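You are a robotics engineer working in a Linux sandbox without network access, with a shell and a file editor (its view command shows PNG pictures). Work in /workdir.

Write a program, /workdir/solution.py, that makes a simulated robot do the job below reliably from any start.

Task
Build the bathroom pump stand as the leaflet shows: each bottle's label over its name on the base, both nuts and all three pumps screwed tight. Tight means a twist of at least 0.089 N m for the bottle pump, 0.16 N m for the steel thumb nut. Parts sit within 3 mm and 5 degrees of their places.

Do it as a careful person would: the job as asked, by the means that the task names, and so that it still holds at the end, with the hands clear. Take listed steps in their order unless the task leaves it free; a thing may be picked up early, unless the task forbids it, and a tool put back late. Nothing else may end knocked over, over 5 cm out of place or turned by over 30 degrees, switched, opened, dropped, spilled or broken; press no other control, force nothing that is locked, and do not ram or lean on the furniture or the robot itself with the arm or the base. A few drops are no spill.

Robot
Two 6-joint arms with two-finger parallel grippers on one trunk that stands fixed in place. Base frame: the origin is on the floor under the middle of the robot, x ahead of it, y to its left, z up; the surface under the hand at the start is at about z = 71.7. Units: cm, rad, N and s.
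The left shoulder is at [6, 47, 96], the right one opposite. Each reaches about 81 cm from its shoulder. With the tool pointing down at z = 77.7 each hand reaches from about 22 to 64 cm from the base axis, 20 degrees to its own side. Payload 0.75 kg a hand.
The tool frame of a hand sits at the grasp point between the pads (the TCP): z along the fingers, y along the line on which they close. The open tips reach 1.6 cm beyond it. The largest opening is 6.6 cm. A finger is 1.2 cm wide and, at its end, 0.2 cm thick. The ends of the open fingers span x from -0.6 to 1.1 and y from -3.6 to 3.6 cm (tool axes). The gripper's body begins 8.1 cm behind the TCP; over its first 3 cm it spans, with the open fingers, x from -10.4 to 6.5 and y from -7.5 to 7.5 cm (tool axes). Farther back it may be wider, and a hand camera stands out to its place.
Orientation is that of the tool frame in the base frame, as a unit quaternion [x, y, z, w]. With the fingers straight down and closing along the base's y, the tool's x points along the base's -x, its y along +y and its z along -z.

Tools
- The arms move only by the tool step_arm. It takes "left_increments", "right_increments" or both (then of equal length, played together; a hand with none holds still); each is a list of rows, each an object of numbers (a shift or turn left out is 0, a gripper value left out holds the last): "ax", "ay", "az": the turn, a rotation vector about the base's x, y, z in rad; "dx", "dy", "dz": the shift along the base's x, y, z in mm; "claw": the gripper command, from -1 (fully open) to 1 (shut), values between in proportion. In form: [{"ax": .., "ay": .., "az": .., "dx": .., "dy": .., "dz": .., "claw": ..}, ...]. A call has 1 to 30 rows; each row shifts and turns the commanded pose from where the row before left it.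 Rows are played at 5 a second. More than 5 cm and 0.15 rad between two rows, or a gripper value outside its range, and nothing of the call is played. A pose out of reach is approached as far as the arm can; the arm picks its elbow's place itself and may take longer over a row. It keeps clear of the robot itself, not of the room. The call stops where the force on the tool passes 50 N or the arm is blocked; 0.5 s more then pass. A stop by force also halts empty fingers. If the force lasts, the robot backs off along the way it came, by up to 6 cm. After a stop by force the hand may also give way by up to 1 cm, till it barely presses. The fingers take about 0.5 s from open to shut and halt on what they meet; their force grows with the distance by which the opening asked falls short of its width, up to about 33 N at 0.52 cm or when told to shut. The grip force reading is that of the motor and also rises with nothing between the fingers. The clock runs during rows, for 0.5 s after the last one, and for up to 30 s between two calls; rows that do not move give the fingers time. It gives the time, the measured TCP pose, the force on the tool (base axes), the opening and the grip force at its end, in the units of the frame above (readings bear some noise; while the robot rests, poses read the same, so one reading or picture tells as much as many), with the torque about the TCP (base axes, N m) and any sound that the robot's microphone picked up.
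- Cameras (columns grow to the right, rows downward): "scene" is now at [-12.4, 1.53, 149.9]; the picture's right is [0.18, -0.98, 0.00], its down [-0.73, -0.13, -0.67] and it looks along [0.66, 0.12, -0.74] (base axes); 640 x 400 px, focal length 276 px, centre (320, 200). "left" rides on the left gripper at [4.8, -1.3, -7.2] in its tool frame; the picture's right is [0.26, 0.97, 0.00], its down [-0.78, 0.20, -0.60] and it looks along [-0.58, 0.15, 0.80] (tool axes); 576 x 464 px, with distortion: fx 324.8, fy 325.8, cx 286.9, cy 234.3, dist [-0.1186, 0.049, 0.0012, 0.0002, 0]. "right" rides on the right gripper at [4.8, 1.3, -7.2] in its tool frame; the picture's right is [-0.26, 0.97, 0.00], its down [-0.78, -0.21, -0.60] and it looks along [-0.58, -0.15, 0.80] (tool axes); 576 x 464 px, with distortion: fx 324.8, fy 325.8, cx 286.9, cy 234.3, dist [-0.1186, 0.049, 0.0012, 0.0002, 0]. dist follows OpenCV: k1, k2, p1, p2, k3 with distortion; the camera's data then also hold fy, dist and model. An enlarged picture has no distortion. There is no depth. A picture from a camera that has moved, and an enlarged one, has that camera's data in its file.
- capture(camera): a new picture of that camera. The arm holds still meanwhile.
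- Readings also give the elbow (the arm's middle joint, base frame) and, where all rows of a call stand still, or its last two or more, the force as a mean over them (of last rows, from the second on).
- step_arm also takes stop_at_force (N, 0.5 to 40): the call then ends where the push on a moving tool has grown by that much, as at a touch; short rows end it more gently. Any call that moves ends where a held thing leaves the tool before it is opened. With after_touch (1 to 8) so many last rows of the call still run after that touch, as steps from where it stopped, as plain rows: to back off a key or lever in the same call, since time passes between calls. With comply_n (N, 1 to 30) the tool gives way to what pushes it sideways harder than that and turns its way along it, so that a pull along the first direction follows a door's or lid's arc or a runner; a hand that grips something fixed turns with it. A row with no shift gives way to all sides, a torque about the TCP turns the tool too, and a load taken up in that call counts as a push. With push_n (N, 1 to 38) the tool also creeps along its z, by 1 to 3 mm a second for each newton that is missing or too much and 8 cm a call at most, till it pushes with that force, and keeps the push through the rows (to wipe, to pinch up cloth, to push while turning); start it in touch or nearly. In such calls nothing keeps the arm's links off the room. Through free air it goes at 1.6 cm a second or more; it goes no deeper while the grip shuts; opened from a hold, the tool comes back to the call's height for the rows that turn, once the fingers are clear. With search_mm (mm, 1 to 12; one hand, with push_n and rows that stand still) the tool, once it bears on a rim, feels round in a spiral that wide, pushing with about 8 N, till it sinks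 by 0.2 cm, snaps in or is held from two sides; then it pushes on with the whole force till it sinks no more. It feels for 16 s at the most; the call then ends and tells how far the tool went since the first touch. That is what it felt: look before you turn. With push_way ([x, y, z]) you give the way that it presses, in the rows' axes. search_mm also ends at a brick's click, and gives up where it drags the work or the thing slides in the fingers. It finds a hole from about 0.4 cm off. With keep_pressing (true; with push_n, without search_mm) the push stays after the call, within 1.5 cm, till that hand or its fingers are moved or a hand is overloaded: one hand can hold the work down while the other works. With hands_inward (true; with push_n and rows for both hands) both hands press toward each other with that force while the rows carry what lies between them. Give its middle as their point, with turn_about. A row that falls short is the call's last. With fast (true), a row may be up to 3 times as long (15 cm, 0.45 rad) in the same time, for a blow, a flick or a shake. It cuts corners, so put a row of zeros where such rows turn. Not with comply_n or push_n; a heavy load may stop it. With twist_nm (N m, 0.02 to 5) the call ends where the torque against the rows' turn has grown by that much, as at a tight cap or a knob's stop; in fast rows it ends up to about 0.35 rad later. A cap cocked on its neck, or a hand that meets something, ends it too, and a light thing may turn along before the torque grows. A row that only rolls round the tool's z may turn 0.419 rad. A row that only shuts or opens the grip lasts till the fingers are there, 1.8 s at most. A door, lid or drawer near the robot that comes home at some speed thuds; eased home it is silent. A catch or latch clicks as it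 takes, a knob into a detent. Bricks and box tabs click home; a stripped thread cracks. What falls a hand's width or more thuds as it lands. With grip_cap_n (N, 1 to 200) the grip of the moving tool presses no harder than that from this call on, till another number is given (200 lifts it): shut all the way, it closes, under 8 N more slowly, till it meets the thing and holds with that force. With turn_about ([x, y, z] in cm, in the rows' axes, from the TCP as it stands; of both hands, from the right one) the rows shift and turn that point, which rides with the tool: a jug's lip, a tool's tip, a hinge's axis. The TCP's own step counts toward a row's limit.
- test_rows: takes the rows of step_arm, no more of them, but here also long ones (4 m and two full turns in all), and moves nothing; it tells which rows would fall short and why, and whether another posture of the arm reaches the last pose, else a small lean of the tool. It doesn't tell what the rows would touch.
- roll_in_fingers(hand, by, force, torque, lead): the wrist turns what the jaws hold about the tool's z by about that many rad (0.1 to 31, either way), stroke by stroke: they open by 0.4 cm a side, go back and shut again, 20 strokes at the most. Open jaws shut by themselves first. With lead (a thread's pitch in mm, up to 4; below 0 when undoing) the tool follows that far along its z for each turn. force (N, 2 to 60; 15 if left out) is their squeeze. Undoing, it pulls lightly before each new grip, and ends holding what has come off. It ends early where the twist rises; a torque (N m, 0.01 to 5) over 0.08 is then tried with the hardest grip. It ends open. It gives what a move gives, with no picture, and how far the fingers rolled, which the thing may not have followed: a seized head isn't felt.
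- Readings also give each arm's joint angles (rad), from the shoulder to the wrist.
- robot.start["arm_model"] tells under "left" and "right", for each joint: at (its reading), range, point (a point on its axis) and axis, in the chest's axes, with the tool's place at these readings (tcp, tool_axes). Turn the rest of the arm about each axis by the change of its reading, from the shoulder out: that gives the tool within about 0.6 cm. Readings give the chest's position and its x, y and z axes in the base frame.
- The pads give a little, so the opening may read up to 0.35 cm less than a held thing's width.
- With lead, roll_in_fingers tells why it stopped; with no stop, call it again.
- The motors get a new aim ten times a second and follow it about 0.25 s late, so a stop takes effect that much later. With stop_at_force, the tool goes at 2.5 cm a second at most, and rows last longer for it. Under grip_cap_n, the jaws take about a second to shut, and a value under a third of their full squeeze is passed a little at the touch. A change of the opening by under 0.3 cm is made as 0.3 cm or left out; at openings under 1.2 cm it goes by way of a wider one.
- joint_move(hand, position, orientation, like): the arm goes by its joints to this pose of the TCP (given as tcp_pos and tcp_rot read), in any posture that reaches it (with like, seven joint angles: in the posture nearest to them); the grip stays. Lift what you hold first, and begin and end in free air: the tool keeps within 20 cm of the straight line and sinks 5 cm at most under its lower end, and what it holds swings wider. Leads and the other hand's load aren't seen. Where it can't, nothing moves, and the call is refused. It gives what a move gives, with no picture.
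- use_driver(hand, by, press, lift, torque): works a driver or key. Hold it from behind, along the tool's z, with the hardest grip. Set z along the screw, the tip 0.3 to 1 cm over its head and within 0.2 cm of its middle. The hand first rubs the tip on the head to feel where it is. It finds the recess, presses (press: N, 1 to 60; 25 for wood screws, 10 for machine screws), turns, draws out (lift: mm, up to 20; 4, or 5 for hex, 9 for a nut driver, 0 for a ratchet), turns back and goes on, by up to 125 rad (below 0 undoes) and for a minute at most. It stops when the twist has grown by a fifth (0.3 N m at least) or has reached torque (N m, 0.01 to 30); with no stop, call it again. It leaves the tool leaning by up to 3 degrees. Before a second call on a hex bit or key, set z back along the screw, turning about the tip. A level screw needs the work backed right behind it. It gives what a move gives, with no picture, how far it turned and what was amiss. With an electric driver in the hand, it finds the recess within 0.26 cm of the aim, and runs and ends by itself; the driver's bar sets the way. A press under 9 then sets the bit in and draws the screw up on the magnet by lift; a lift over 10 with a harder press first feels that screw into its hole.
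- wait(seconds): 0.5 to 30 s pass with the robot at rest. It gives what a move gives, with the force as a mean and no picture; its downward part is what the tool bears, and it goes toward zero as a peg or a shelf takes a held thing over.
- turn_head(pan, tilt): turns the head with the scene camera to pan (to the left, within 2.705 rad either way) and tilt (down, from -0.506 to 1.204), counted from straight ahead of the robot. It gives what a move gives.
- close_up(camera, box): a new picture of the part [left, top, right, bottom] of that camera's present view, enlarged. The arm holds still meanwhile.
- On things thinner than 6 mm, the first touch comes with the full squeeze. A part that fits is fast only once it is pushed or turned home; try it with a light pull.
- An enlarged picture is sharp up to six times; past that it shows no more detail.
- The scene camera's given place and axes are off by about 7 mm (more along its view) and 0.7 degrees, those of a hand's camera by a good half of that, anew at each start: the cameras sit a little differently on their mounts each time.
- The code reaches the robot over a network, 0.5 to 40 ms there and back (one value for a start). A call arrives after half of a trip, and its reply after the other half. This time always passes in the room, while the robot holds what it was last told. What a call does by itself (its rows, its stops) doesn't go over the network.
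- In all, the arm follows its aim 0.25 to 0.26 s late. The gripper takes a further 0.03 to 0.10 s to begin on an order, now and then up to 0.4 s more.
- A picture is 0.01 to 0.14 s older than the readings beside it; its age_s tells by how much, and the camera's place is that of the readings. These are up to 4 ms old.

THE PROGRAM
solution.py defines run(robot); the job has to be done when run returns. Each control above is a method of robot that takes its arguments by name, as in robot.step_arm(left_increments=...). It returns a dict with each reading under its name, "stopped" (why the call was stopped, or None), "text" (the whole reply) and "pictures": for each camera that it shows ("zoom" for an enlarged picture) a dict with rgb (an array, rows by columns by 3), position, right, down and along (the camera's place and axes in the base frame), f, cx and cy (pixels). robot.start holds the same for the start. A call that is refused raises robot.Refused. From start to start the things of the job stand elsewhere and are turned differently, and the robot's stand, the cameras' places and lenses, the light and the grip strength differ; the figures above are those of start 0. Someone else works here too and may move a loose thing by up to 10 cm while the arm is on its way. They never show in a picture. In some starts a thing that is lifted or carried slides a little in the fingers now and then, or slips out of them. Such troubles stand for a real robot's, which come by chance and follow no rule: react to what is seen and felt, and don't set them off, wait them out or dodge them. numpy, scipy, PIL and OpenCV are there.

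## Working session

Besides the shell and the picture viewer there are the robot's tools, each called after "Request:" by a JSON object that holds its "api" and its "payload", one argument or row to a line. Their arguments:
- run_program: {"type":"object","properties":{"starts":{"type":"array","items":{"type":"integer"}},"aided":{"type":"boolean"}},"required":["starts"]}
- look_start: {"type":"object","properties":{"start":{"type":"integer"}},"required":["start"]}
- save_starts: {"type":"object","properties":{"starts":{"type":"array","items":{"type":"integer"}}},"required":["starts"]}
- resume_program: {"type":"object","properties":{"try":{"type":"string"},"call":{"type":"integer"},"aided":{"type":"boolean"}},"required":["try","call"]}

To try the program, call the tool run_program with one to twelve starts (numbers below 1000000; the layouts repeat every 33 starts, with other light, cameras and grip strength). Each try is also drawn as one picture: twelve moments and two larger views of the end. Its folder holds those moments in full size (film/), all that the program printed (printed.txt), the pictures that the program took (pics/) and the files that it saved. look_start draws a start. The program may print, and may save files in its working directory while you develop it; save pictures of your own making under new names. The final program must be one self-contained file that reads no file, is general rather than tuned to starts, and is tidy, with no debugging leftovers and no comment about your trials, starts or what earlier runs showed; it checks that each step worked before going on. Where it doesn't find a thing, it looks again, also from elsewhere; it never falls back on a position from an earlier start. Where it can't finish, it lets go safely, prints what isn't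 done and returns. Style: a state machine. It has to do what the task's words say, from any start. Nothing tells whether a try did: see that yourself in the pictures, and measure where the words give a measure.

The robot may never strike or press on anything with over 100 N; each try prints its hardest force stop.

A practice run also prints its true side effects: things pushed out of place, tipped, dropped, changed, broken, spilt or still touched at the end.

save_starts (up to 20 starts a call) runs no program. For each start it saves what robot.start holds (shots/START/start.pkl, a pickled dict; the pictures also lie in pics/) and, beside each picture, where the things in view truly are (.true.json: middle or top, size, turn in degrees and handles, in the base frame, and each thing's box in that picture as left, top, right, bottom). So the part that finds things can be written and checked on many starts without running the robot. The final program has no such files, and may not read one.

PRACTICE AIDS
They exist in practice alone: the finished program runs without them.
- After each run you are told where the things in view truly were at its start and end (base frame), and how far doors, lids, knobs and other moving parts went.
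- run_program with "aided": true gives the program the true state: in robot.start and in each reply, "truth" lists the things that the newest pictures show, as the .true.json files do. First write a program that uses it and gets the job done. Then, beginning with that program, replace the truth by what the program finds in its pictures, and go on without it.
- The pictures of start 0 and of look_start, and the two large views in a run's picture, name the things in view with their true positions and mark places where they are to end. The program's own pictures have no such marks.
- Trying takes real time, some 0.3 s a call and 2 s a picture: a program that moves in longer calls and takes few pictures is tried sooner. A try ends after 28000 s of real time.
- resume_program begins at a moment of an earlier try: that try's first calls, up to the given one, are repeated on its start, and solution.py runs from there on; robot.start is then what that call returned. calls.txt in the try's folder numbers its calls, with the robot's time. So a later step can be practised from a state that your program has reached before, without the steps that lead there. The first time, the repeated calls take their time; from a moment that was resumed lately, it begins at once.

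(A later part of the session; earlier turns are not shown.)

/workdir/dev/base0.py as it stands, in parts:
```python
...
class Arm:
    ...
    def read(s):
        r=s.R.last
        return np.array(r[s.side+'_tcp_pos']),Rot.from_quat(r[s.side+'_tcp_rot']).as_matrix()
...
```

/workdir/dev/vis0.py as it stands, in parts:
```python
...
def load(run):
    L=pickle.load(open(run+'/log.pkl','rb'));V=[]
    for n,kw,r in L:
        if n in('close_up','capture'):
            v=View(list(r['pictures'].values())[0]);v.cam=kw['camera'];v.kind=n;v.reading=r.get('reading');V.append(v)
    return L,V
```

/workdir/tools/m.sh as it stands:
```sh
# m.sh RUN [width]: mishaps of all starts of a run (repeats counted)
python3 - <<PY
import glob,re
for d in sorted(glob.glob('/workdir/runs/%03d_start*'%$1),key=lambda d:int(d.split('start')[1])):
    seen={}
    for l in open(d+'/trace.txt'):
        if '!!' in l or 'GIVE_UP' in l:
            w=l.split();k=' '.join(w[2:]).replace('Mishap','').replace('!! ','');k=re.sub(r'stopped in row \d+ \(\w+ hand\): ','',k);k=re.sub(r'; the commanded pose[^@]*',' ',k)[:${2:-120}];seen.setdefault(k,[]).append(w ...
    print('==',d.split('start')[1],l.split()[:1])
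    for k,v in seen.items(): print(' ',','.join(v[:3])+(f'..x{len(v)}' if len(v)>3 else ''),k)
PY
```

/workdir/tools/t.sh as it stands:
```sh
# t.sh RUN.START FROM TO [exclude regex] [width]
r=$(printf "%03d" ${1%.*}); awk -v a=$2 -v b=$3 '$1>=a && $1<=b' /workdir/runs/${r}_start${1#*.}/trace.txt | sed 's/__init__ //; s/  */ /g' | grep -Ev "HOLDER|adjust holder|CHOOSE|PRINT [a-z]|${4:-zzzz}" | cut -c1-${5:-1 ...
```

```bash
cd /workdir && sh tools/t.sh 65.403 250 320 | cut -c1-220; cat dev/q_1.py; sh tools/m.sh 65 | cut -c1-250
```

```text
 252 283 fit<fitted> q0.76 n623 d[0.06 0.01 -0.00|-0.0 0.0 -0.1] 
 252 283 find leaflet(79,17) holder(63,-21) base(39,9) nut0(32,-15) nut1(50,-1) pump0(44,-23) pump1(48,-31) pump2(70,-20) 
 252 283 find leaflet(79,17) holder(63,-21) base(39,9) nut0(32,-15) nut1(50,-1) pump0(44,-23) pump1(48,-31) pump2(70,-20) 
 252 283 route nut1 r w2.4 t40 o2.2 c0.7 @50,-1 -> r w2.4 t40 o2.2 c0.4 slot-12 
 252 283 GRASP nut1
 256 292 fit<adjust> NUT q0.98 n66 d[0.02 0.01 0.02|0.1 0.1 0.0] 
 256 292 fit<adjust> NUT q0.98 n66 d[-0.00 -0.01 0.01|0.0 0.0 0.0] 
 256 292 adjust nut1 True (50.35,-0.65,71.86 y0.0 t0.2) ERR[ 0.05 0.75 -0.04] y-82 t0 
 257 294 steer 0 steps, miss d[-0.08 -0.12 -0.01|-0.0 0.0 -0.1] 
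 258 296 steer 0 steps, miss d[-0.02 -0.10 -0.00|0.0 0.2 -0.1] 
 259 297 set_opening right 0.0 -> 2.37 grip32.6 
 260 299 CARRY nut1
 261 299 fit<fitted> NUT q1.00 n57 d[-0.02 -0.04 0.15|0.8 0.0 -0.0] 
 261 299 see_load (50.37,-5.05,78.03 y0.0 t0.8) ERR[0.08 0.64 0.13] y-82 t0 open2.37 
 263 302 fit<fitted> NUT q0.98 n58 d[0.02 -0.02 0.07|-0.6 -0.4 0.0] 
 263 302 see_load (41.81,-1.81,88.42 y31.5 t0.7) ERR[0.11 0.5 0.22] y-51 t1 open2.37 
 263 302 SEAT nut1
 265 302 fit<fitted> q0.72 n716 d[-0.04 -0.01 0.00|-0.0 -0.0 0.2] 
 265 302 fit<see_stand> q0.71 n121 d[0.09 0.01 0.02|0.0 -0.0 -0.1] 
 265 302 fit<_fit_swing> NUT q0.94 n52 d[-0.09 0.02 -0.00|-0.0 -0.0 0.0] 
 265 302 see_stand (38.71,9.28,71.95 y106.4 t0.0) ERR[0.01 0.48 0.05] y106 t0 drift[0.08 0. 0.01] 0.03 
 267 303 fit<fitted> NUT q0.98 n59 d[0.02 -0.02 0.02|-0.7 -0.5 0.0] 
 267 303 see_load (41.95,-1.96,86.65 y31.3 t1.2) ERR[0.14 0.45 0.15] y-51 t1 open2.37 
 269 303 fit<fitted> q0.69 n709 d[-0.01 0.00 -0.00|-0.0 -0.0 -0.1] 
 269 303 fit<see_stand> q0.78 n115 d[0.02 -0.05 0.01|0.0 -0.0 0.0] 
 269 303 fit<_fit_swing> NUT q0.92 n52 d[-0.06 0.03 -0.00|-0.0 -0.0 0.0] 
 269 303 see_stand (38.71,9.26,71.96 y106.4 t0.0) ERR[0.01 0.46 0.06] y106 t0 drift[ 0.09 -0.03 0.02] 0.05 
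 271 305 steer 2 steps, miss d[-0.04 -0.03 -0.11|-1.1 -0.4 -0.2] 
 272 307 press miss d[-0.02 0.05 0.26|-1.3 -0.1 -0.3] F[-8.1, -5.9, 3.6] 
 272 307 lower to -0.10 at 0.16 
 272 307 RELEASE nut1
 277 310 fit<fitted> q0.77 n690 d[0.00 -0.00 -0.00|-0.0 -0.0 0.1] 
 277 310 fit<see_stand> q0.76 n162 d[-0.01 0.04 0.00|0.0 -0.0 0.0] 
 277 310 see_stand (38.71,9.26,71.96 y106.5 t0.0) ERR[0.01 0.46 0.06] y106 t0 drift[ 0.09 -0.02 0.02] 0.06 
 277 310 fit<_fit_mounted> NUT q0.90 n134 d[-0.07 0.06 0.08|0.3 -0.6 0.0] 
 277 310 fit<_fit_mounted> NUT q0.31 n134 d[-0.07 0.01 -0.19|-0.1 -0.5 0.0] 
 277 310 fit<_fit_mounted> NUT q0.90 n134 d[-0.07 0.06 0.41|0.3 -0.5 0.0] 
 277 310 fit<_fit_mounted> NUT q0.90 n134 d[-0.07 0.06 0.11|0.2 -0.6 0.0] 
 277 310 fit<_fit_mounted> NUT q0.90 n134 d[-0.07 0.06 0.08|0.3 -0.6 0.0] 
 277 310 fit_mounted nut1 (-11.52,0.05,13.20 y-75.0 t0.6) TRUE z13.2 y-157 t0 
 277 310 GRIP nut1
 277 310 stroke nut1 r w2.4 t0 o1.4 c0.0 slot-12 [-0. 5.7] for [6.28] 
 281 316 fit<fitted> q0.78 n690 d[0.00 -0.00 0.00|-0.0 -0.0 -0.0] 
 281 316 fit<see_stand> q0.81 n330 d[0.16 0.13 0.02|0.1 -0.0 0.1] 
 281 316 see_stand (38.77,9.39,71.94 y106.5 t0.0) ERR[0.07 0.59 0.04] y106 t0 drift[0.15 0.11 0. ] 0.10 
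 281 316 fit<_fit_mounted> NUT q0.92 n134 d[0.01 -0.01 -0.04|0.2 -0.4 0.0] 
 281 316 fit<_fit_mounted> NUT q0.45 n134 d[-0.11 -0.04 -0.05|-0.0 -0.8 0.0] 
 281 316 fit<_fit_mounted> NUT q0.91 n134 d[0.01 -0.00 0.35|0.3 -0.3 0.0] 
 281 316 fit<_fit_mounted> NUT q0.92 n134 d[0.01 -0.01 0.04|0.2 -0.3 0.0] 
 281 316 fit<_fit_mounted> NUT q0.92 n134 d[0.01 -0.01 -0.04|0.2 -0.4 0.0] 
 281 316 fit_mounted nut1 (-11.53,0.04,13.16 y-75.0 t0.4) TRUE z13.2 y-157 t0 
 282 317 twist 0.10 torque 0.13 z90.29 
 283 318 twist 0.10 torque 0.11 z90.33 
 284 319 twist 0.10 torque 0.07 z90.16 
 285 319 twist 0.10 torque 0.13 z90.16 
 286 320 twist -0.10 torque -0.11 z90.15 
 287 321 twist -0.10 torque -0.10 z90.18 
 288 322 twist -0.10 torque -0.12 z90.30 
 289 322 twist -0.10 torque -0.10 z90.23 
 291 324 steer 2 steps, miss d[0.05 0.14 0.00|0.4 -0.0 -0.5] 
 296 329 steer 4 steps, miss d[0.06 -0.09 -0.06|-0.1 -0.1 -0.1] 
 296 329 TURN nut1
 297 330 set_opening right 0.0 -> 2.37 grip32.8 
 298 331 press miss d[-0.03 0.03 0.42|0.1 0.1 -0.0] F[-4.7, -6.3, 0.4] 
 299 332 twist 1.20 torque 0.08 z85.37 
 300 334 twist 1.20 torque 0.13 z85.54 
 301 335 twist 1.20 torque 0.08 z85.89 
 302 336 twist 1.20 torque 0.12 z85.81 
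 303 337 twist 0.90 torque 0.11 z85.82 
 303 337 screw 5.70 False total 5.7 tight False idle 0.110 
 306 339 fit<fitted> q0.76 n686 d[0.04 -0.02 0.00|0.0 0.0 -0.0] 
 307 342 twist -5.70 torque -0.10 z85.54 
 309 344 steer 2 steps, miss d[-0.09 -0.03 -0.09|-0.4 1.2 -0.0] 
 309 344 TURN nut1
 310 345 set_opening right 0.0 -> 0.51 grip33.1 
 310 345 !! TURN nut1 Mishap("the fingers didn't close on the nut") @ turn
 310 345 RECOVER nut1
 313 352 REVIEW nut1
 319 352 fit<fitted> q0.79 n684 d[0.00 0.00 0.00|-0.0 0.0 0.1] 
 319 352 find leaflet(79,17) holder(63,-21) base(39,9) nut0(32,-15) nut1(42,-2) pump0(44,-23) pump1(48,-31) pump2(70,-20) 
 320 352 fit<_fit_mounted> NUT q0.25 n68 d[0.00 -0.06 -0.06|0.1 0.1 0.0] 
 320 352 fit<_fit_mounted> NUT q0.40 n68 d[0.02 -0.03 0.03|0.3 0.0 0.0] 
 320 352 fit<_fit_mounted> NUT q0.37 n68 d[-0.05 -0.04 -0.18|0.3 -0.1 -0.0] 
 320 352 fit<_fit_mounted> NUT q0.24 n68 d[0.00 -0.06 -0.06|0.1 0.0 0.0] 
 320 352 fit<_fit_mounted> NUT q0.40 n68 d[0.02 -0.03 0.03|0.3 0.0 0.0] 
 320 352 fit_mounted nut1 None TRUE z-0.0 y153 t180 
 320 352 fit<_fit_mounted> NUT q0.19 n68 d[-0.02 0.06 -0.08|-0.1 -0.0 0.0] 
 320 352 fit<_fit_mounted> NUT q0.22 n68 d[0.00 -0.03 0.02|0.0 -0.1 0.0] 
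 320 352 fit<_fit_mounted> NUT q0.19 n68 d[-0.04 0.02 -0.13|-0.1 0.0 0.0] 
 320 352 fit<_fit_mounted> NUT q0.18 n68 d[-0.02 0.06 -0.08|-0.1 -0.0 0.0] 
 320 352 fit<_fit_mounted> NUT q0.19 n68 d[-0.02 0.06 -0.08|-0.1 -0.0 0.0] 
 320 352 fit_mounted nut1 None TRUE z-0.0 y153 t180 
 320 352 find leaflet(79,17) holder(63,-21) base(39,9) nut0(32,-15) nut1(56,16) pump0(44,-23) pump1(48,-31) pump2(70,-20) 
 320 352 EXAMINE nut1
import pickle,numpy as np,sys
np.set_printoptions(precision=2,suppress=True,linewidth=200)
r=sys.argv[1];a,b=int(sys.argv[2]),int(sys.argv[3]);side=sys.argv[4];key=sys.argv[5]
d='/workdir/runs/%03d_start%s'%(int(r.split('.')[0]),r.split('.')[1])
S,L=pickle.load(open(d+'/log.pkl','rb'))
for n,name,kw,R in L:
    if a<=n<=b and not isinstance(R,str):
        s=''
        if R['pictures'] and 'truth' in R:
            for t in R['truth']:
                if t['name'].startswith(key) or t['name'].startswith('pump stand b'): s+=f" {t['name'][:12]}{np.array(t['centre'])} y{t['yaw']} t{t['tilt']}"
        print(n,name,R.get(side+'_tcp_pos'),R.get(side+'_wrist_force'),R.get(side+'_gripper_width'),s)
        if 'search_mm' in kw: print(R['text'][-500:])
== 396 ['1211']
  435 GRASP nut1 ('the held thing left the tool @ play<follow<pass_through<grasp
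  632 GRASP pump0 ("the pump isn't where it was") @ grasp
== 397 ['1149']
== 398 ['1061']
== 399 ['1268']
  1267 GIVE_UP -
== 400 ['1254']
  483 GRASP nut1 ('the fingers have met something') @ reach<grasp
== 401 ['1102']
  279 SEAT nut0 ('the arm has no way to its aim') @ fine_step<steer<_aim<seat
== 402 ['1155']
  1112 TURN pump0 ('the pump has left its thread') @ turn
== 403 ['522']
  310 TURN nut1 ("the fingers didn't close on the nut") @ turn
  324 EXAMINE nut1 ("the nut isn't where it was thought") @ examine
  521 GIVE_UP -
== 404 ['1157']
== 405 ['1120']
  407 GRASP nut1 ("the nut isn't where it was") @ grasp
== 406 ['1099']
  1059 CARRY holder ('the held thing left the tool @ play<follow<glide<_travel<travel<carry
== 407 ['1119']
```

```bash
cd /workdir && cat src/f_world.py
```

```text
# ---------------------------------------------------------------------------------------------
# What is known about the things on the table
# ---------------------------------------------------------------------------------------------

ZONE = ((19, -64), (82, 70))
SEAT, NUT_SEAT, NUT_TRAVEL, PUMP_SEAT, PUMP_TRAVEL = 0.8, POST_TOP + PLATE_THICKNESS, 0.62, 12.85, 0.8
FINISHED_STAND = Solid.around([box_corners((-12.8, -3.35, 0), (12.8, 3.35, POCKET_FLOOR)),
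                               box_corners((-12.8, -2.6, 0), (12.8, 2.6, 14)),
                               box_corners((-7.8, -3, 14), (7.8, 1.5, PUMP_SEAT + PUMP_TOP))], 1.0)
UPRIGHT, LOOSE = (0.6, 0.6, 0.2, 0.01, 0.01, 0.1), (0.6, 0.6, 0.6, 0.15, 0.15, 0.15)


def pump_lying(height, lean=0.0):
    return shift(z=height) @ turn_y(PI / 2 + lean) @ shift(z=-0.8) @ turn_z(PI)


def nut_on_rim(lean=0.0):
    return shift(z=NUT_RADIUS + 0.4 * lean) @ turn_y(PI / 2 + lean) @ shift(z=-0.9)


def is_perched(slot):
    """Tells whether a pump at this pose on the base hangs on the rim of its bottle's neck."""
    return slot[2, 2] > 0.95 and slot[2, 3] + 3 * norm(slot[:2, 2]) > PUMP_SEAT + PUMP_TRAVEL + 0.6


class Kind:
    """A sort of thing: how it looks and how it may rest on the table.

    rests holds groups of resting poses, the likeliest first, in which its patterns are sought. A fit
    counts from the given quality on, and the thing is looked at from the given distance.
    """

    def __init__(self, name, shape, quality, distance, *rests, sketch=None, patterns=None):
        self.name, self.shape, self.sketch, self.patterns = name, shape, sketch or shape, patterns or [shape]
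        self.quality, self.distance, self.rests = quality, distance, rests

    def spread(self, where):
        """How far a pose found by the search may be off."""
        tilted = self.name != "holder" and abs(where[2, 2]) < 0.998
        return LOOSE if self.name == "pump" or tilted else UPRIGHT


EYE, NUT_FLIPPED = np.eye(4), shift(z=NUT_TOP) @ turn_x(PI)
NUT_FALLEN = [NUT_FLIPPED] + turned(nut_on_rim(), 2 * PI, 0.22) + turned(shift(z=0.56) @ turn_y(0.84), 2 * PI, 0.3)
KINDS = {kind.name: kind for kind in (
    Kind("leaflet", LEAFLET, 0.68, 45, turned(turn_z(-2.7), 2.3, 0.025)),
    Kind("holder", HOLDER, 0.62, 40,
         turned(EYE, PI, 0.06) + turned(shift(z=11.25) @ turn_y(PI / 2) @ shift(z=-5.35), 2 * PI, 0.1),
         turned(shift(z=4.47) @ turn_x(1.76), 2 * PI, 0.06) + turned(shift(z=10.7) @ turn_x(PI), PI, 0.06)),
    Kind("base", BASE, 0.6, 36, turned(EYE, PI, 0.045)),
    Kind("plate", PLATE, 0.7, 34, turned(shift(z=REST_HEIGHT), PI, 0.045), turned(EYE, PI, 0.045),
         [rest for tilt in (turn_y(0.07), turn_x(0.35)) for rest in turned(shift(z=0.85) @ tilt, 2 * PI, 0.05)]),
    Kind("bottle", BOTTLE, 0.62, 28, turned(EYE, PI / 2, 0.17),
         [rest for height, lean in ((2.3, 0), (3.8, 0.3), (3.8, -0.2))
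          for rest in turned(shift(z=height) @ turn_y(PI / 2 + lean) @ shift(z=-6), 2 * PI, 0.09)],
         patterns=[bottle_shape(creases=True)]),
    Kind("nut", NUT, 0.74, 21, [EYE], [shift(z=0.6)], NUT_FALLEN),
    Kind("pump", PUMP, 0.58, 27, [rest for height in (1.42, 2.05) for rest in turned(pump_lying(height), 2 * PI, 0.05)],
         [rest for height, lean in ((2.8, 0), (1.5, 0.15), (1.9, -0.15), (2.9, 0.17), (2.6, -0.2))
          for rest in turned(pump_lying(height, lean), 2 * PI, 0.06)],
         sketch=pump_shape(sketch=True), patterns=[pump_shape(sketch=True, tube_tone=tone) for tone in (1, -1)]))}

# How a part may sit, from its slot, if it has got stuck on its way in.
ASKEW = {"bottle": [shift(z=rise) @ turn @ turn_x(lean) @ turn.T for turn in turned(EYE, 2 * PI, PI / 8)
                    for rise, lean in ((0.1, 0.06), (0.2, 0.11), (1.5, 0.1), (1.3, 0.2))] + [shift(z=1.6)],
         "plate": [shift(z=rise) @ turn_y(lean) for rise, lean in ((1.7, 0), (2.2, 0), (0.9, 0.075), (0.9, -0.075))]}


class Thing:
    """A thing on the table. Its pose is None while it is lost; slot is its pose on the base."""

    def __init__(self, kind, name=None):
        self.kind, self.name = KINDS[kind], name or kind
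        self.last_pose, self.unexplored, self.warmth, self.moves, self.twisted = None, 1.0, 0.0, 0, 0.0
        self.lose()

    def lose(self):
        self.pose, self.solid = None, None
        self.doubt()

    def doubt(self):
        """Keeps no more of what is known about the thing than roughly where it is."""
        self.slot, self.examined, self.tight = None, False, False
        self.front_known = self.kind.name != "bottle"

    def set_pose(self, where):
        self.pose, self.last_pose, self.solid = where, where, self.kind.shape.solid.at(where)

    @property
    def shape(self):
        return LABELLED_BOTTLE if self.kind.name == "bottle" and self.front_known else self.kind.shape

    @property
    def done(self):
        return self.slot is not None and (self.tight or self.kind.name in ("bottle", "plate"))


class World:
    def __init__(self, shoulder_height):
        self.table, self.deck, self.rest = 72.0, DECK.at(shift(z=shoulder_height)), None
        self.leaflet, self.holder, self.base, self.plate = (Thing(n) for n in ("leaflet", "holder", "base", "plate"))
        self.bottles = [Thing("bottle", name + " bottle") for name in ("body wash", "conditioner", "shampoo")]
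        self.nuts, self.pumps = [Thing("nut") for _ in range(2)], [Thing("pump") for _ in range(3)]
        self.steps = [self.bottles, [self.plate], self.nuts, self.pumps]
        self.parts = sum(self.steps, [])
        self.things = [self.leaflet, self.holder, self.base] + self.parts
        self.pockets, self.holder_home = [POCKET_PITCH, 0, -POCKET_PITCH], None
        xs, ys = (np.arange(low + 2, high, 2.0) for low, high in zip(*ZONE))
        self.grid, self.grid_shape = np.array(list(itertools.product(xs, ys, [0.0]))), (len(xs), len(ys))
        self.unseen, self.bare = np.ones(len(self.grid)), np.zeros(len(self.grid), bool)

    def shrunk(self, marks):
        """Marks on the grid as a table, without those at the rim of a marked area."""
        return cv2.erode(marks.reshape(self.grid_shape).astype(np.uint8), np.ones((3, 3)))

    def solids(self, *left_out):
        left_out += tuple(self.riders()) if self.holder in left_out else ()
        things = [t.solid for t in self.things if t.solid and t not in left_out]
        return things + [self.deck] + ([self.rest] if self.rest else [])

    @property
    def mounted(self):
        return [t for t in self.parts if t.slot is not None]

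    @property
    def loose(self):
        return [t for t in self.parts if t.slot is None and t.solid]

    @property
    def holder_away(self):
        if self.holder_home is None or self.holder.pose is None:
            return self.holder_home is not None
        return norm(difference(self.holder.pose, self.holder_home) * (1, 1, 1, 10, 10, 10)) > 2.5

    def riders(self):
        """The small parts that lie in the holder and go where it goes."""
        small = [t for t in self.nuts + self.pumps if t.solid and self.holder.solid]
        return [t for t in small
                if (np.abs(put(inv(self.holder.pose) @ t.pose, (0, 0, 0.8)) - 5 * UP) < (10.5, 4.6, 4.2)).all()]

    def body(self, thing):
        """The solid that moves with a thing, in its own frame."""
        if thing is not self.holder:
            return thing.kind.shape.solid
        pieces = [put(inv(thing.pose) @ t.pose, piece) for t in self.riders() for piece in t.kind.shape.pieces]
        return Solid.around(HOLDER.pieces + pieces, HOLDER.step)

    def move(self, thing, where):
        """Moves a thing together with what is on it."""
        for rider in self.riders() if thing is self.holder else []:
            rider.set_pose(where @ inv(thing.pose) @ rider.pose)
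        for part in self.mounted if thing is self.base else []:
            part.set_pose(where @ part.slot)
        thing.set_pose(where)

    def mount(self, thing, slot):
        thing.slot, thing.examined = slot, True
        thing.set_pose(self.base.last_pose @ slot)

    @contextlib.contextmanager
    def supposing(self, moved=(), gone=(), finished=False):
        """Within this, some things are moved or gone, and the stand may be as good as finished."""
        saved = [dict(vars(t)) for t in self.things]
        for thing, where in moved:
            self.move(thing, where)
        for thing in gone:
            thing.solid = None
        if finished:
            self.base.solid = FINISHED_STAND.at(self.base.pose)
        try:
            yield
        finally:
            for thing, state in zip(self.things, saved):
                vars(thing).update(state)

    def stand(self):
        """The shape of the base with the bottles and the plate that are on it, and those things."""
        members = [t for t in self.mounted if t.kind.name in ("bottle", "plate")]
        return Shape.joined([(BASE, EYE)] + [(t.kind.shape, t.slot) for t in members]), members + [self.base]

    def slots(self, thing):
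        """The poses, in the base's frame, in which this thing may be let go, with a cost for each."""
        if thing is self.holder:
            return [inv(self.base.pose) @ (thing.pose if self.holder_home is None else self.holder_home)], [0]
        if thing in self.bottles:
            return [shift(self.pockets[self.bottles.index(thing)], 0, SEAT)], [0]
        if thing is self.plate:
            return [shift(z=POST_TOP) @ turn_z(yaw) for yaw in (0, PI)], [0, 0]
        if thing in self.nuts:
            places, z = (-POST_X, POST_X), NUT_SEAT + NUT_TRAVEL
        else:
            places, z = self.pockets, PUMP_SEAT + PUMP_TRAVEL
        taken = [t.slot[0, 3] for t in self.mounted if t.kind is thing.kind and t is not thing]
        slots = [shift(x, 0, z) @ turn for x in places if all(abs(x - other) > 1 for other in taken)
                 for turn in turned(EYE, 2 * PI, PI / 12)]
        return slots, [0.08 * abs(slot[0, 3]) + 0.3 * (slot[0, 0] < 0.99) for slot in slots]

    def slot_at(self, thing, where):
        """The slot in which a thing seen at this pose sits, or None. Once it is screwed on, a rough match does."""
        local, lean = inv(self.base.last_pose) @ where, 0.05 if thing in self.bottles else 0.09
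        off = 0.5 if thing in self.pumps else 0.35
        if thing.twisted > 2 * PI:
            off, lean = 0.8, 0.15
        for slot in self.slots(thing)[0]:
            if thing in self.pumps and is_perched(local) and norm(local[:2, 3] - slot[:2, 3]) < 1:
                return local
            if thing in self.nuts + self.pumps:
                height = np.clip(local[2, 3], NUT_SEAT if thing in self.nuts else PUMP_SEAT, slot[2, 3])
                slot = shift(slot[0, 3], 0, height) @ turn_z(heading(local[:3, 0]))
            if (np.abs(difference(local, slot)) < (off, off, off, lean, lean, 0.08)).all():
                return slot
        return None

    def on_stand(self, where):
        """Tells whether a thing at this pose stands in the base or sits on it."""
        x, y, z = put(inv(self.base.last_pose), where[:3, 3])
        return abs(x) < POST_X + 1 and abs(y) < 1 and z > 0.3 and where[2, 2] > 0.95

    def spots(self, thing, origin, cramped):
        """The free poses in which a thing that lay at origin may be put down, with a cost for each.

        cramped also allows those close to other things.
        """
        def same_side_up(lying, step):
            return max((lying @ turn for turn in turned(EYE, 2 * PI, step)), key=lambda m: m[2, :3] @ origin[2, :3])

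        if thing is self.plate and self.rest:
            moves = list(itertools.product((-3, 0, 3), (-1.7, 0, 1.7), (-0.2, 0, 0.2)))
            poses = [self.rest.where @ shift(x, y, REST_HEIGHT) @ turn_z(yaw) for x, y, yaw in moves]
            return poses, 0.2 * norm(moves, axis=1)
        rests = [same_side_up(pump_lying(COLLAR_RADIUS) @ shift(z=2), PI / 12) if thing in self.pumps else EYE]
        if thing in self.bottles and origin[2, 2] < 0.7:
            rests.append(same_side_up(shift(z=BOTTLE_HALF) @ turn_y(PI / 2) @ shift(z=-7), PI / 2))
        if thing in self.nuts and origin[2, 2] < -0.5:
            rests += [nut_on_rim(0.17) @ turn for turn in turned(EYE, 2 * PI, PI / 6)]
        if thing is self.holder:
            rests = [pose((0, 0, origin[2, 3] - HOLDER.solid.at(origin).low[2]), origin[:3, :3])]
        turns = [turn for rest in rests for turn in turned(rest, 2 * PI, PI / 2 if thing in self.nuts else PI / 6)]
        body, others = self.body(thing), self.solids(thing)
        outlines = [body.at(turn).points[::len(body.points) // 50] for turn in turns]
        bare = self.bare | (thing.solid.distance(self.grid + UP * (self.table + 0.3)) < 2.5)
        bare = bare.reshape(self.grid_shape) if cramped else self.shrunk(bare)
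        poses, costs, berth = [], [], 38 if thing is self.holder else 0
        places = set(itertools.product(range(25, 62, 4), range(-60, 58, 4)))
        if thing in self.nuts:
            places |= set(itertools.product(range(25, 52, 2), range(-14, 15, 2)))
        if cramped:
            places |= {place for place in itertools.product(range(25, 62, 2), range(-60, 58, 2))
                       if norm(place - origin[:2, 3]) < 20}
        for x, y in sorted(places):
            for turn, outline in zip(turns, outlines):
                points = outline + (x, y, self.table)
                cells = np.round((points - self.grid[0])[:, :2] / 2).astype(int)
                if (cells >= 0).all() and (cells < bare.shape).all() and bare[tuple(cells.T)].all():
                    low, high = points.min(0) - 6, points.max(0) + 6
                    near = [other for other in others if (high > other.low).all() and (low < other.high).all()]
                    gap = min([6] + [other.distance(points).min() for other in near])
                    if cramped and gap > 1:
                        gap = min([6] + [body.at(shift(x, y, self.table) @ turn).gap(other, 6) for other in near])
                    if gap > (1 if cramped else 2):
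                        poses.append(shift(x, y, self.table) @ turn)
                        costs.append(0.3 * (6 - gap) + 0.02 * abs(norm((x, y) - self.base.pose[:2, 3]) - berth))
        return poses, costs
```

```bash
cd /workdir && cat > dev/q_2.py <<'EOF'
import pickle,numpy as np,sys
np.set_printoptions(precision=3,suppress=True,linewidth=220)
r=sys.argv[1];a,b=int(sys.argv[2]),int(sys.argv[3]);side=sys.argv[4]
d='/workdir/runs/%03d_start%s'%(int(r.split('.')[0]),r.split('.')[1])
S,L=pickle.load(open(d+'/log.pkl','rb'))
for n,name,kw,R in L:
    if a<=n<=b and not isinstance(R,str) and name=='step_arm':
        rows=kw.get(side+'_increments',[])
        tot=np.array([sum(x.get(k,0) for x in rows) for k in ('dx','dy','dz','ax','ay','az')])
        print(n,len(rows),tot.round(2),R.get(side+'_tcp_pos'),'F',R.get(side+'_wrist_force'),'T',R.get(side+'_wrist_torque'),R.get(side+'_gripper_width'),np.delete(R[side+'_joint angles'],2))
EOF
python3 dev/q_2.py 65.403 289 312 right
```

```text
289 1 [-0.  -0.  -0.  -0.   0.   0.1] [41.97, -2.85, 90.15] F [9.8, 11.7, 1.5] T [-0.06, 0.04, -0.1] 3.78 [ 0.909  0.929  0.613 -0.063  1.632 -2.819]
290 2 [ -1.12  -0.11 -16.96  -0.01   0.02  -0.01] [41.87, -2.89, 89.35] F [-6.7, -8.4, 0.4] T [-0.01, -0.07, 0.01] 3.78 [ 0.909  0.941  0.618 -0.059  1.628 -2.82 ]
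291 2 [ 2.53  3.42 10.98  0.03 -0.02  0.01] [42.02, -2.6, 89.56] F [5.6, 6.0, 0.1] T [-0.08, 0.03, -0.04] 3.78 [ 0.909  0.942  0.606 -0.058  1.621 -2.82 ]
292 5 [ -1.33  -3.33 -34.99  -0.03   0.01   0.02] [42.09, -2.82, 87.1] F [-1.1, -3.2, 3.1] T [0.02, 0.07, -0.14] 3.78 [ 0.909  0.948  0.679 -0.066  1.553 -2.822]
293 2 [ 0.35  3.32 10.94  0.02 -0.01 -0.01] [42.02, -2.77, 86.82] F [6.0, 7.3, -1.7] T [0.01, -0.15, -0.05] 3.78 [ 0.909  0.948  0.689 -0.061  1.541 -2.826]
294 2 [ 0.3   1.18 11.19  0.02 -0.01 -0.  ] [41.9, -2.71, 87.36] F [8.4, 10.6, -2.6] T [-0.13, -0.01, 0.05] 3.78 [ 0.909  0.937  0.689 -0.056  1.548 -2.826]
295 2 [ -0.32  -2.52 -20.38  -0.03   0.02   0.  ] [41.85, -2.8, 86.89] F [-12.4, -15.9, -0.5] T [0.11, -0.01, 0.0] 3.78 [ 0.909  0.944  0.693 -0.058  1.546 -2.826]
296 2 [ 2.34  1.96 19.14  0.03 -0.02  0.  ] [42.04, -2.83, 87.0] F [1.8, 1.6, -4.9] T [0.11, 0.02, 0.08] 3.78 [ 0.909  0.942  0.691 -0.065  1.543 -2.826]
297 1 [0 0 0 0 0 0] [41.99, -2.73, 87.15] F [9.7, 11.8, 0.4] T [-0.04, 0.12, 0.03] 2.37 [ 0.911  0.939  0.693 -0.063  1.541 -2.826]
298 2 [-1.55  0.38 -8.79 -0.01  0.01 -0.  ] [41.96, -2.7, 87.28] F [-4.7, -6.3, 0.4] T [-0.15, -0.04, -0.01] 2.37 [ 0.911  0.939  0.688 -0.061  1.546 -2.826]
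299 3 [ 0.17  3.63 -0.06  0.07 -0.03 -1.21] [42.03, -2.45, 87.32] F [-1.7, -2.2, 0.6] T [-0.13, 0.22, 0.07] 2.37 [ 0.909  0.939  0.686 -0.056  1.536 -1.625]
300 3 [ 3.78  0.87  0.23  0.07 -0.04 -1.19] [42.31, -2.32, 87.5] F [-8.9, -12.9, -1.9] T [-0.07, 0.13, 0.12] 2.37 [ 0.911  0.941  0.677 -0.066  1.531 -0.433]
301 3 [ 2.33 -2.76  0.21  0.07 -0.03 -1.19] [42.62, -2.34, 87.86] F [-4.7, -7.2, 1.0] T [0.0, 0.12, 0.07] 2.37 [ 0.911  0.951  0.646 -0.079  1.552  0.759]
302 3 [-2.1  -2.91 -0.1   0.08 -0.03 -1.2 ] [42.41, -2.42, 87.78] F [-0.1, 0.6, 1.8] T [0.01, -0.13, 0.13] 2.37 [ 0.911  0.951  0.649 -0.072  1.557  1.955]
303 3 [-2.8  -0.08 -0.19  0.05 -0.02 -0.9 ] [42.47, -2.62, 87.77] F [8.8, 9.6, 3.9] T [0.09, 0.03, 0.11] 2.37 [ 0.906  0.942  0.665 -0.068  1.55   2.864]
304 1 [ 3.46  1.96  7.85  0.01 -0.01  0.01] [42.45, -2.54, 87.9] F [-7.7, -10.6, -3.6] T [0.02, -0.09, -0.01] 2.37 [ 0.906  0.946  0.656 -0.063  1.557  2.866]
305 1 [0 0 0 0 0 0] [42.45, -2.57, 88.01] F [-7.1, -9.6, -3.2] T [0.04, -0.12, -0.03] 3.78 [ 0.906  0.946  0.651 -0.063  1.56   2.864]
307 14 [-1.22  1.08 -0.1  -0.41  0.07  5.69] [42.37, -2.33, 87.48] F [13.0, 17.9, -0.9] T [-0.03, 0.07, -0.1] 3.78 [ 0.906  0.951  0.66  -0.054  1.545 -2.826]
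308 2 [ -4.81  -4.59 -14.    -0.03   0.03  -0.01] [41.96, -2.74, 87.37] F [-2.9, -4.5, 0.9] T [-0.08, -0.07, -0.05] 3.78 [ 0.906  0.951  0.661 -0.049  1.569 -2.831]
309 2 [ 0.43 -0.64 -3.97 -0.01  0.    0.  ] [41.91, -2.77, 86.89] F [-13.9, -16.7, -1.9] T [0.11, -0.01, 0.01] 3.78 [ 0.906  0.967  0.649 -0.049  1.58  -2.831]
310 1 [0 0 0 0 0 0] [41.93, -2.79, 86.89] F [-0.9, -0.5, 1.7] T [-0.09, 0.09, 0.03] 0.51 [ 0.906  0.965  0.651 -0.051  1.578 -2.831]
311 1 [0 0 0 0 0 0] [41.96, -2.79, 86.89] F [-9.8, -11.7, -0.6] T [0.03, 0.08, 0.04] 1.73 [ 0.906  0.967  0.649 -0.052  1.58  -2.831]
312 6 [ 1.04  0.67 45.23  0.01 -0.01 -0.01] [42.08, -2.79, 90.53] F [-6.6, -7.8, -4.2] T [0.12, -0.07, -0.03] 1.73 [ 0.906  0.99   0.483 -0.056  1.726 -2.833]
```

View /workdir/v/a.png

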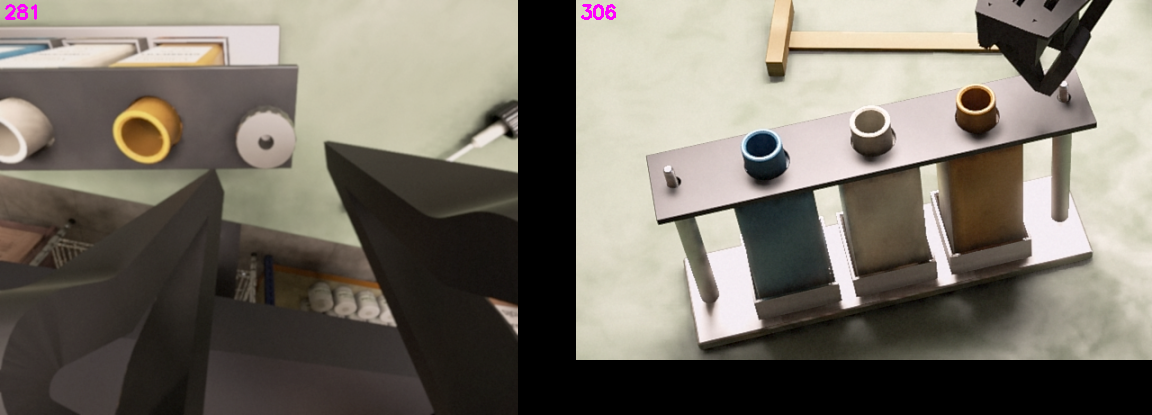

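```bash
cd /workdir && ls runs/05[2-8]_start*/log.pkl runs/065*/log.pkl | wc -l; cat > dev/q_3.py <<'EOF'
# height of the hand during first strokes
import pickle,numpy as np,sys,glob,re
np.set_printoptions(precision=2,suppress=True,linewidth=220)
out=[]
for d in sorted(glob.glob('/workdir/runs/05[1-8]_start*')+glob.glob('/workdir/runs/06[5-9]_start*')+glob.glob('/workdir/runs/07*_start*')):
    if len(sys.argv)>1 and not any('/%03d_'%int(a) in d for a in sys.argv[1:]): continue
    try:
        T=open(d+'/trace.txt').read().split('\n'); S,L=pickle.load(open(d+'/log.pkl','rb'))
    except Exception as e: continue
    R={n:r for n,name,kw,r in L if not isinstance(r,str)}
    i=0
    for i,l in enumerate(T):
        m=re.match(r'\s*(\d+)\s+\d+ TURN (\w+)',l)
        if not m: continue
        n0=int(m[1])
        side=None;calls=[]
        for l2 in T[i+1:i+90]:
            w=l2.split()
            if len(w)<3: continue
            if w[2]=='set_opening': side=w[3]; calls=[int(w[0])]
            if w[2] in('press','twist'): calls.append(int(w[0]))
            if w[2]=='screw':
                if abs(float(w[3])-float(w[6]))<0.11 and side:
                    z=np.array([R[c][side+'_tcp_pos'][2] for c in calls])-R[n0][side+'_tcp_pos'][2]
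                    out.append((z[1:].max(),d.split('/')[-1],n0,m[2],z[:8],R[n0][side+'_joint angles'][3]))
                break
for kind in ('nut','pump'):
    o=sorted([x for x in out if x[3].startswith(kind)],key=lambda x:-x[0])
    print(kind,len(o),np.percentile([x[0] for x in o],[10,50,75,90,97]))
    for x in o[:14]: print(' ',x[1:])
EOF
python3 dev/q_3.py
```

```text
85
nut 189 [-0.03  0.    0.01  0.03  0.11]
  ('065_start403', 296, 'nut1', array([0.15, 0.28, 0.32, 0.5 , 0.86, 0.78, 0.77]), 0.691)
  ('053_start354', 330, 'nut0', array([0.17, 0.11, 0.16, 0.83, 0.79, 0.73, 0.72]), 0.702)
  ('052_start341', 487, 'nut1', array([0.22, 0.12, 0.12, 0.15, 0.14, 0.11, 0.07]), 0.869)
  ('058_start413', 511, 'nut0', array([0.13, 0.14, 0.11, 0.07, 0.04, 0.02, 0.02]), 0.691)
  ('051_start225', 469, 'nut0', array([0.12, 0.11, 0.11, 0.09, 0.05, 0.03, 0.03]), 0.972)
  ('051_start291', 377, 'nut0', array([0.11, 0.09, 0.11, 0.08, 0.06, 0.03, 0.03]), 1.176)
  ('065_start406', 293, 'nut0', array([0.18, 0.11, 0.08, 0.07, 0.05, 0.03, 0.01]), 0.935)
  ('054_start346', 305, 'nut0', array([0.09, 0.08, 0.08, 0.09, 0.09, 0.07, 0.05]), 0.906)
  ('065_start398', 462, 'nut0', array([0.1 , 0.07, 0.09, 0.05, 0.07, 0.06, 0.04]), 1.637)
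  ('053_start356', 298, 'nut0', array([0.08, 0.07, 0.06, 0.06, 0.06, 0.02, 0.02]), 0.908)
  ('053_start350', 449, 'nut0', array([ 0.08,  0.05,  0.02,  0.  ,  0.  ,  0.01, -0.01]), 1.806)
  ('053_start358', 514, 'nut1', array([ 0.03,  0.05,  0.03, -0.01, -0.01, -0.02, -0.03]), 1.869)
  ('065_start400', 340, 'nut0', array([ 0.11,  0.04,  0.02,  0.05,  0.02,  0.01, -0.01]), 0.88)
  ('053_start360', 455, 'nut1', array([-0.01, -0.02,  0.04,  0.  , -0.07, -0.12, -0.13]), 1.236)
pump 270 [-0.22 -0.04 -0.01  0.01  0.13]
  ('056_start394', 1115, 'pump1', array([0.54, 0.53, 0.48, 0.41, 0.34, 0.27, 0.27]), 0.67)
  ('052_start341', 1178, 'pump2', array([0.33, 0.35, 0.32, 0.28, 0.27, 0.27, 0.16]), 1.121)
  ('052_start348', 725, 'pump1', array([0.29, 0.28, 0.22, 0.14, 0.13, 0.06, 0.05]), 1.429)
  ('056_start380', 780, 'pump0', array([0.25, 0.25, 0.24, 0.19, 0.08, 0.06]), 1.148)
  ('065_start402', 849, 'pump2', array([ 0.24,  0.22,  0.19,  0.11,  0.03,  0.01, -0.05]), 1.248)
  ('051_start291', 1012, 'pump2', array([ 0.22,  0.21,  0.16,  0.1 ,  0.01, -0.06, -0.08]), 0.944)
  ('055_start373', 1056, 'pump2', array([0.24, 0.2 , 0.19, 0.13, 0.06, 0.06]), 1.552)
  ('051_start106', 871, 'pump1', array([ 0.17,  0.15,  0.14,  0.05, -0.05, -0.11]), 0.925)
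  ('055_start372', 1003, 'pump1', array([ 0.15,  0.13,  0.11,  0.06,  0.  , -0.03]), 0.895)
  ('051_start256', 676, 'pump0', array([0.15, 0.12, 0.12, 0.08, 0.04]), 1.129)
  ('056_start384', 678, 'pump1', array([ 0.1 ,  0.11,  0.04, -0.03, -0.08, -0.11]), 0.986)
  ('058_start427', 745, 'pump2', array([ 0.12,  0.11,  0.04,  0.01, -0.06, -0.12, -0.15]), 1.131)
  ('058_start417', 959, 'pump0', array([ 0.09,  0.1 ,  0.09,  0.  , -0.07, -0.15, -0.21]), 0.583)
  ('053_start361', 706, 'pump2', array([ 0.12,  0.1 ,  0.09,  0.02, -0.05, -0.08, -0.13]), 1.101)
```

```bash
cd /workdir && sh tools/t.sh 53.354 325 350 'fit<' | cut -c1-200; python3 dev/q_2.py 53.354 325 343 left | cut -c1-220;  python3 dev/q_2.py 53.354 325 343 right | cut -c1-220 | head -3
```

```text
 325 344 twist -0.10 torque -0.11 z91.70 
 326 344 twist -0.10 torque -0.10 z91.70 
 327 345 steer 1 steps, miss d[-0.06 -0.07 -0.15|-0.7 0.6 -0.1] 
 330 349 steer 2 steps, miss d[-0.01 0.05 0.10|-0.2 0.4 -0.2] 
 330 349 TURN nut0
 331 350 set_opening right 0.0 -> 2.4 grip33.0 
 332 350 press miss d[-0.00 -0.02 0.22|0.0 -0.0 -0.0] F[9.6, 13.3, 1.7] 
 333 352 twist 1.20 torque 0.14 z86.36 
 334 353 twist 1.20 torque 0.06 z87.03 
 335 354 twist 1.20 torque 0.14 z86.98 
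 336 355 twist 1.20 torque 0.13 z86.92 
 337 356 twist 0.90 torque 0.12 z86.92 
 337 356 screw 5.70 False total 5.7 tight False idle 0.109 
 341 361 twist -5.70 torque -0.06 z86.58 
 344 364 steer 3 steps, miss d[-0.01 -0.04 -0.08|0.6 1.2 0.2] 
 344 364 TURN nut0
 345 365 set_opening right 0.0 -> 0.51 grip33.5 
 345 365 !! TURN nut0 Mishap("the fingers didn't close on the nut") @ turn
 345 365 RECOVER nut0
 348 372 REVIEW nut0
325 0 [0 0 0 0 0 0] [16.73, 60.12, 107.94] F [-0.6, 0.4, 0.2] T [-0.02, 0.01, 0.01] 6.59 [-0.908 -0.6    2.046  0.019  1.735  0.042]
326 0 [0 0 0 0 0 0] [16.73, 60.12, 107.94] F [-0.3, 0.2, 0.5] T [-0.01, 0.02, -0.01] 6.59 [-0.908 -0.6    2.046  0.019  1.735  0.042]
327 0 [0 0 0 0 0 0] [16.73, 60.12, 107.94] F [0.6, -0.6, 0.6] T [0.0, 0.04, 0.0] 6.59 [-0.908 -0.6    2.046  0.019  1.735  0.042]
328 0 [0 0 0 0 0 0] [16.73, 60.12, 107.94] F [0.8, -0.6, 0.8] T [0.01, 0.03, 0.0] 6.59 [-0.908 -0.6    2.046  0.019  1.735  0.042]
329 0 [0 0 0 0 0 0] [16.73, 60.12, 107.94] F [0.9, -0.1, -0.8] T [0.04, 0.06, 0.03] 6.59 [-0.908 -0.6    2.046  0.019  1.735  0.042]
330 0 [0 0 0 0 0 0] [16.73, 60.12, 107.94] F [-0.7, -1.3, 0.2] T [0.01, 0.04, 0.05] 6.59 [-0.908 -0.6    2.046  0.019  1.735  0.042]
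331 0 [0 0 0 0 0 0] [16.73, 60.12, 107.94] F [0.8, 0.2, -0.8] T [-0.03, 0.04, 0.01] 6.59 [-0.908 -0.6    2.046  0.019  1.735  0.042]
332 0 [0 0 0 0 0 0] [16.73, 60.12, 107.94] F [0.3, -0.1, -1.1] T [-0.01, 0.04, 0.0] 6.59 [-0.908 -0.6    2.046  0.019  1.735  0.042]
333 0 [0 0 0 0 0 0] [16.73, 60.12, 107.94] F [0.2, 0.8, 0.2] T [-0.01, 0.04, -0.03] 6.59 [-0.908 -0.6    2.046  0.019  1.735  0.042]
334 0 [0 0 0 0 0 0] [16.73, 60.12, 107.94] F [-0.1, 0.2, 0.1] T [0.01, 0.02, 0.01] 6.59 [-0.908 -0.6    2.046  0.019  1.735  0.042]
335 0 [0 0 0 0 0 0] [16.73, 60.12, 107.94] F [0.3, -0.7, 0.7] T [0.03, 0.02, -0.01] 6.59 [-0.908 -0.6    2.046  0.019  1.735  0.042]
336 0 [0 0 0 0 0 0] [16.73, 60.12, 107.94] F [0.0, 0.5, 0.5] T [0.02, 0.04, 0.02] 6.59 [-0.908 -0.6    2.046  0.019  1.735  0.042]
337 0 [0 0 0 0 0 0] [16.73, 60.12, 107.94] F [-1.0, 0.3, -0.1] T [0.0, 0.01, 0.0] 6.59 [-0.908 -0.6    2.046  0.019  1.735  0.042]
338 0 [0 0 0 0 0 0] [16.73, 60.12, 107.94] F [-0.1, 0.2, 0.4] T [-0.01, 0.03, -0.02] 6.59 [-0.908 -0.6    2.046  0.019  1.735  0.042]
339 0 [0 0 0 0 0 0] [16.73, 60.12, 107.94] F [-0.2, 0.1, 0.1] T [-0.02, 0.05, 0.01] 6.59 [-0.908 -0.6    2.046  0.019  1.735  0.042]
341 0 [0 0 0 0 0 0] [16.73, 60.12, 107.94] F [-0.3, -0.4, -0.3] T [0.01, 0.05, 0.0] 6.59 [-0.908 -0.6    2.046  0.019  1.735  0.042]
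342 0 [0 0 0 0 0 0] [16.73, 60.12, 107.94] F [-0.3, 0.3, 0.1] T [0.04, 0.06, 0.0] 6.59 [-0.908 -0.6    2.046  0.019  1.735  0.042]
343 0 [0 0 0 0 0 0] [16.73, 60.12, 107.94] F [0.2, -0.6, -0.9] T [0.01, 0.04, 0.01] 6.59 [-0.908 -0.6    2.046  0.019  1.735  0.042]
325 1 [-0.  -0.  -0.  -0.   0.   0.1] [39.08, -0.89, 91.71] F [1.2, 1.6, -0.3] T [-0.03, 0.07, -0.11] 3.78 [ 0.963  0.904  0.607 -0.042  1.653 -2.737]
326 1 [-0.  -0.  -0.  -0.   0.   0.1] [39.1, -0.87, 91.71] F [0.3, 0.8, -1.0] T [-0.1, 0.08, -0.11] 3.78 [ 0.963  0.904  0.607 -0.042  1.651 -2.836]
327 2 [ -4.04  -0.58 -21.18  -0.03   0.02  -0.01] [39.0, -1.02, 90.52] F [3.2, 2.5, 4.6] T [-0.06, 0.14, 0.06] 3.78 [ 0.963  0.915  0.628 -0.045  1.639 -2.834]
```

```bash
cd /workdir && python3 dev/q_2.py 53.354 327 340 right | cut -c1-220; grep -n "def reach" -A22 src/h_eyes.py
```

```text
327 2 [ -4.04  -0.58 -21.18  -0.03   0.02  -0.01] [39.0, -1.02, 90.52] F [3.2, 2.5, 4.6] T [-0.06, 0.14, 0.06] 3.78 [ 0.963  0.915  0.628 -0.045  1.639 -2.834]
328 5 [ 4.09  0.96 -5.47  0.04 -0.03  0.01] [39.11, -0.9, 88.47] F [14.1, 20.9, -0.4] T [-0.15, 0.02, -0.15] 3.78 [ 0.963  0.904  0.714 -0.045  1.546 -2.834]
329 2 [ -0.9   -0.23 -17.91  -0.02   0.02  -0.01] [38.99, -0.98, 87.68] F [-12.8, -19.1, -2.1] T [0.06, -0.1, 0.01] 3.78 [ 0.963  0.92   0.714 -0.044  1.548 -2.834]
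330 2 [ 2.07  1.63 22.1   0.03 -0.03  0.  ] [39.05, -0.89, 88.26] F [-0.8, -0.5, -5.7] T [0.09, -0.1, 0.01] 3.78 [ 0.963  0.915  0.702 -0.044  1.557 -2.834]
331 1 [0 0 0 0 0 0] [39.1, -0.86, 88.43] F [13.9, 19.9, 0.0] T [-0.21, 0.13, -0.02] 2.4 [ 0.963  0.909  0.707 -0.044  1.55  -2.834]
332 2 [ 0.1  -0.22 -8.57 -0.01  0.01  0.  ] [39.1, -0.88, 88.37] F [9.6, 13.3, 1.7] T [-0.13, 0.17, 0.03] 2.4 [ 0.963  0.908  0.714 -0.044  1.545 -2.834]
333 3 [-0.27  3.88 -0.03  0.06 -0.01 -1.21] [39.1, -0.63, 88.42] F [-6.3, -8.6, 0.3] T [0.02, 0.1, 0.14] 2.4 [ 0.967  0.908  0.709 -0.045  1.539 -1.635]
334 3 [ 3.76  0.97  0.21  0.06 -0.02 -1.19] [39.38, -0.36, 89.09] F [-10.4, -15.4, -0.4] T [-0.13, 0.0, 0.05] 2.4 [ 0.967  0.913  0.677 -0.051  1.553 -0.445]
335 3 [ 2.38 -2.72  0.15  0.06 -0.02 -1.19] [39.56, -0.42, 89.05] F [1.2, 2.5, 1.3] T [-0.11, 0.06, 0.13] 2.4 [ 0.967  0.923  0.66  -0.058  1.564  0.749]
336 3 [-2.04 -2.97 -0.12  0.07 -0.01 -1.2 ] [39.7, -0.81, 88.99] F [11.2, 14.2, 5.4] T [-0.08, -0.03, 0.13] 2.4 [ 0.96   0.913  0.681 -0.058  1.557  1.943]
337 3 [-2.8  -0.13 -0.17  0.05 -0.01 -0.9 ] [39.67, -1.02, 88.98] F [10.1, 13.2, 6.6] T [-0.15, 0.06, 0.11] 2.4 [ 0.956  0.904  0.698 -0.049  1.552  2.847]
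338 1 [ 4.28 -0.86  7.24  0.01 -0.01  0.01] [39.68, -0.97, 88.98] F [3.4, 6.6, -1.0] T [-0.06, -0.02, -0.11] 2.4 [ 0.956  0.904  0.698 -0.047  1.55   2.845]
339 1 [0 0 0 0 0 0] [39.62, -0.92, 88.98] F [3.8, 4.8, -1.0] T [-0.04, -0.09, -0.08] 3.78 [ 0.955  0.904  0.698 -0.042  1.55   2.845]
55:    def reach(self, arm, tool, way):
56-        """Leads the open hand in along its way, to this tool pose."""
57-        near = unit(way[0]) * min(2.5, norm(way[0]))
58-        if norm(way[0]) > 3.5:
59-            self.pass_through(arm, tool, [near])
60-        arm.steer(self.PADS, pose(near) @ tool @ self.PADS, self.LEEWAY * (1, 1, 3, 1, 1, 1), 0.18, 3)
61-        arm.follow(arm.line(arm.tool, pose(0.04 * near) @ tool, 0.7), free=False)
62-        short = norm(arm.tool[:3, 3] - tool[:3, 3])
63-        arm.take_stock()
64-        if short > 0.6:
65-            arm.follow(arm.line(arm.tool, nudged(arm.tool, 0.6 / short * difference(tool, arm.tool)), 0.3), free=False)
66-            if norm(arm.tool[:3, 3] - tool[:3, 3]) > short - 0.2:
67-                raise Mishap("the fingers have met something")
68-        misses = (arm.steer(self.PADS, tool @ self.PADS, k * self.LEEWAY, k * 0.1, 4) for k in (1, 1.6))
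69-        if all(norm(miss[:3]) > 0.27 for miss in misses):
70-            raise Mishap("the fingers don't get to their place")
71-
72-
73-# ---------------------------------------------------------------------------------------------
74-# Looking for things and at them
75-# ---------------------------------------------------------------------------------------------
76-
77-def warmth(colours):
```

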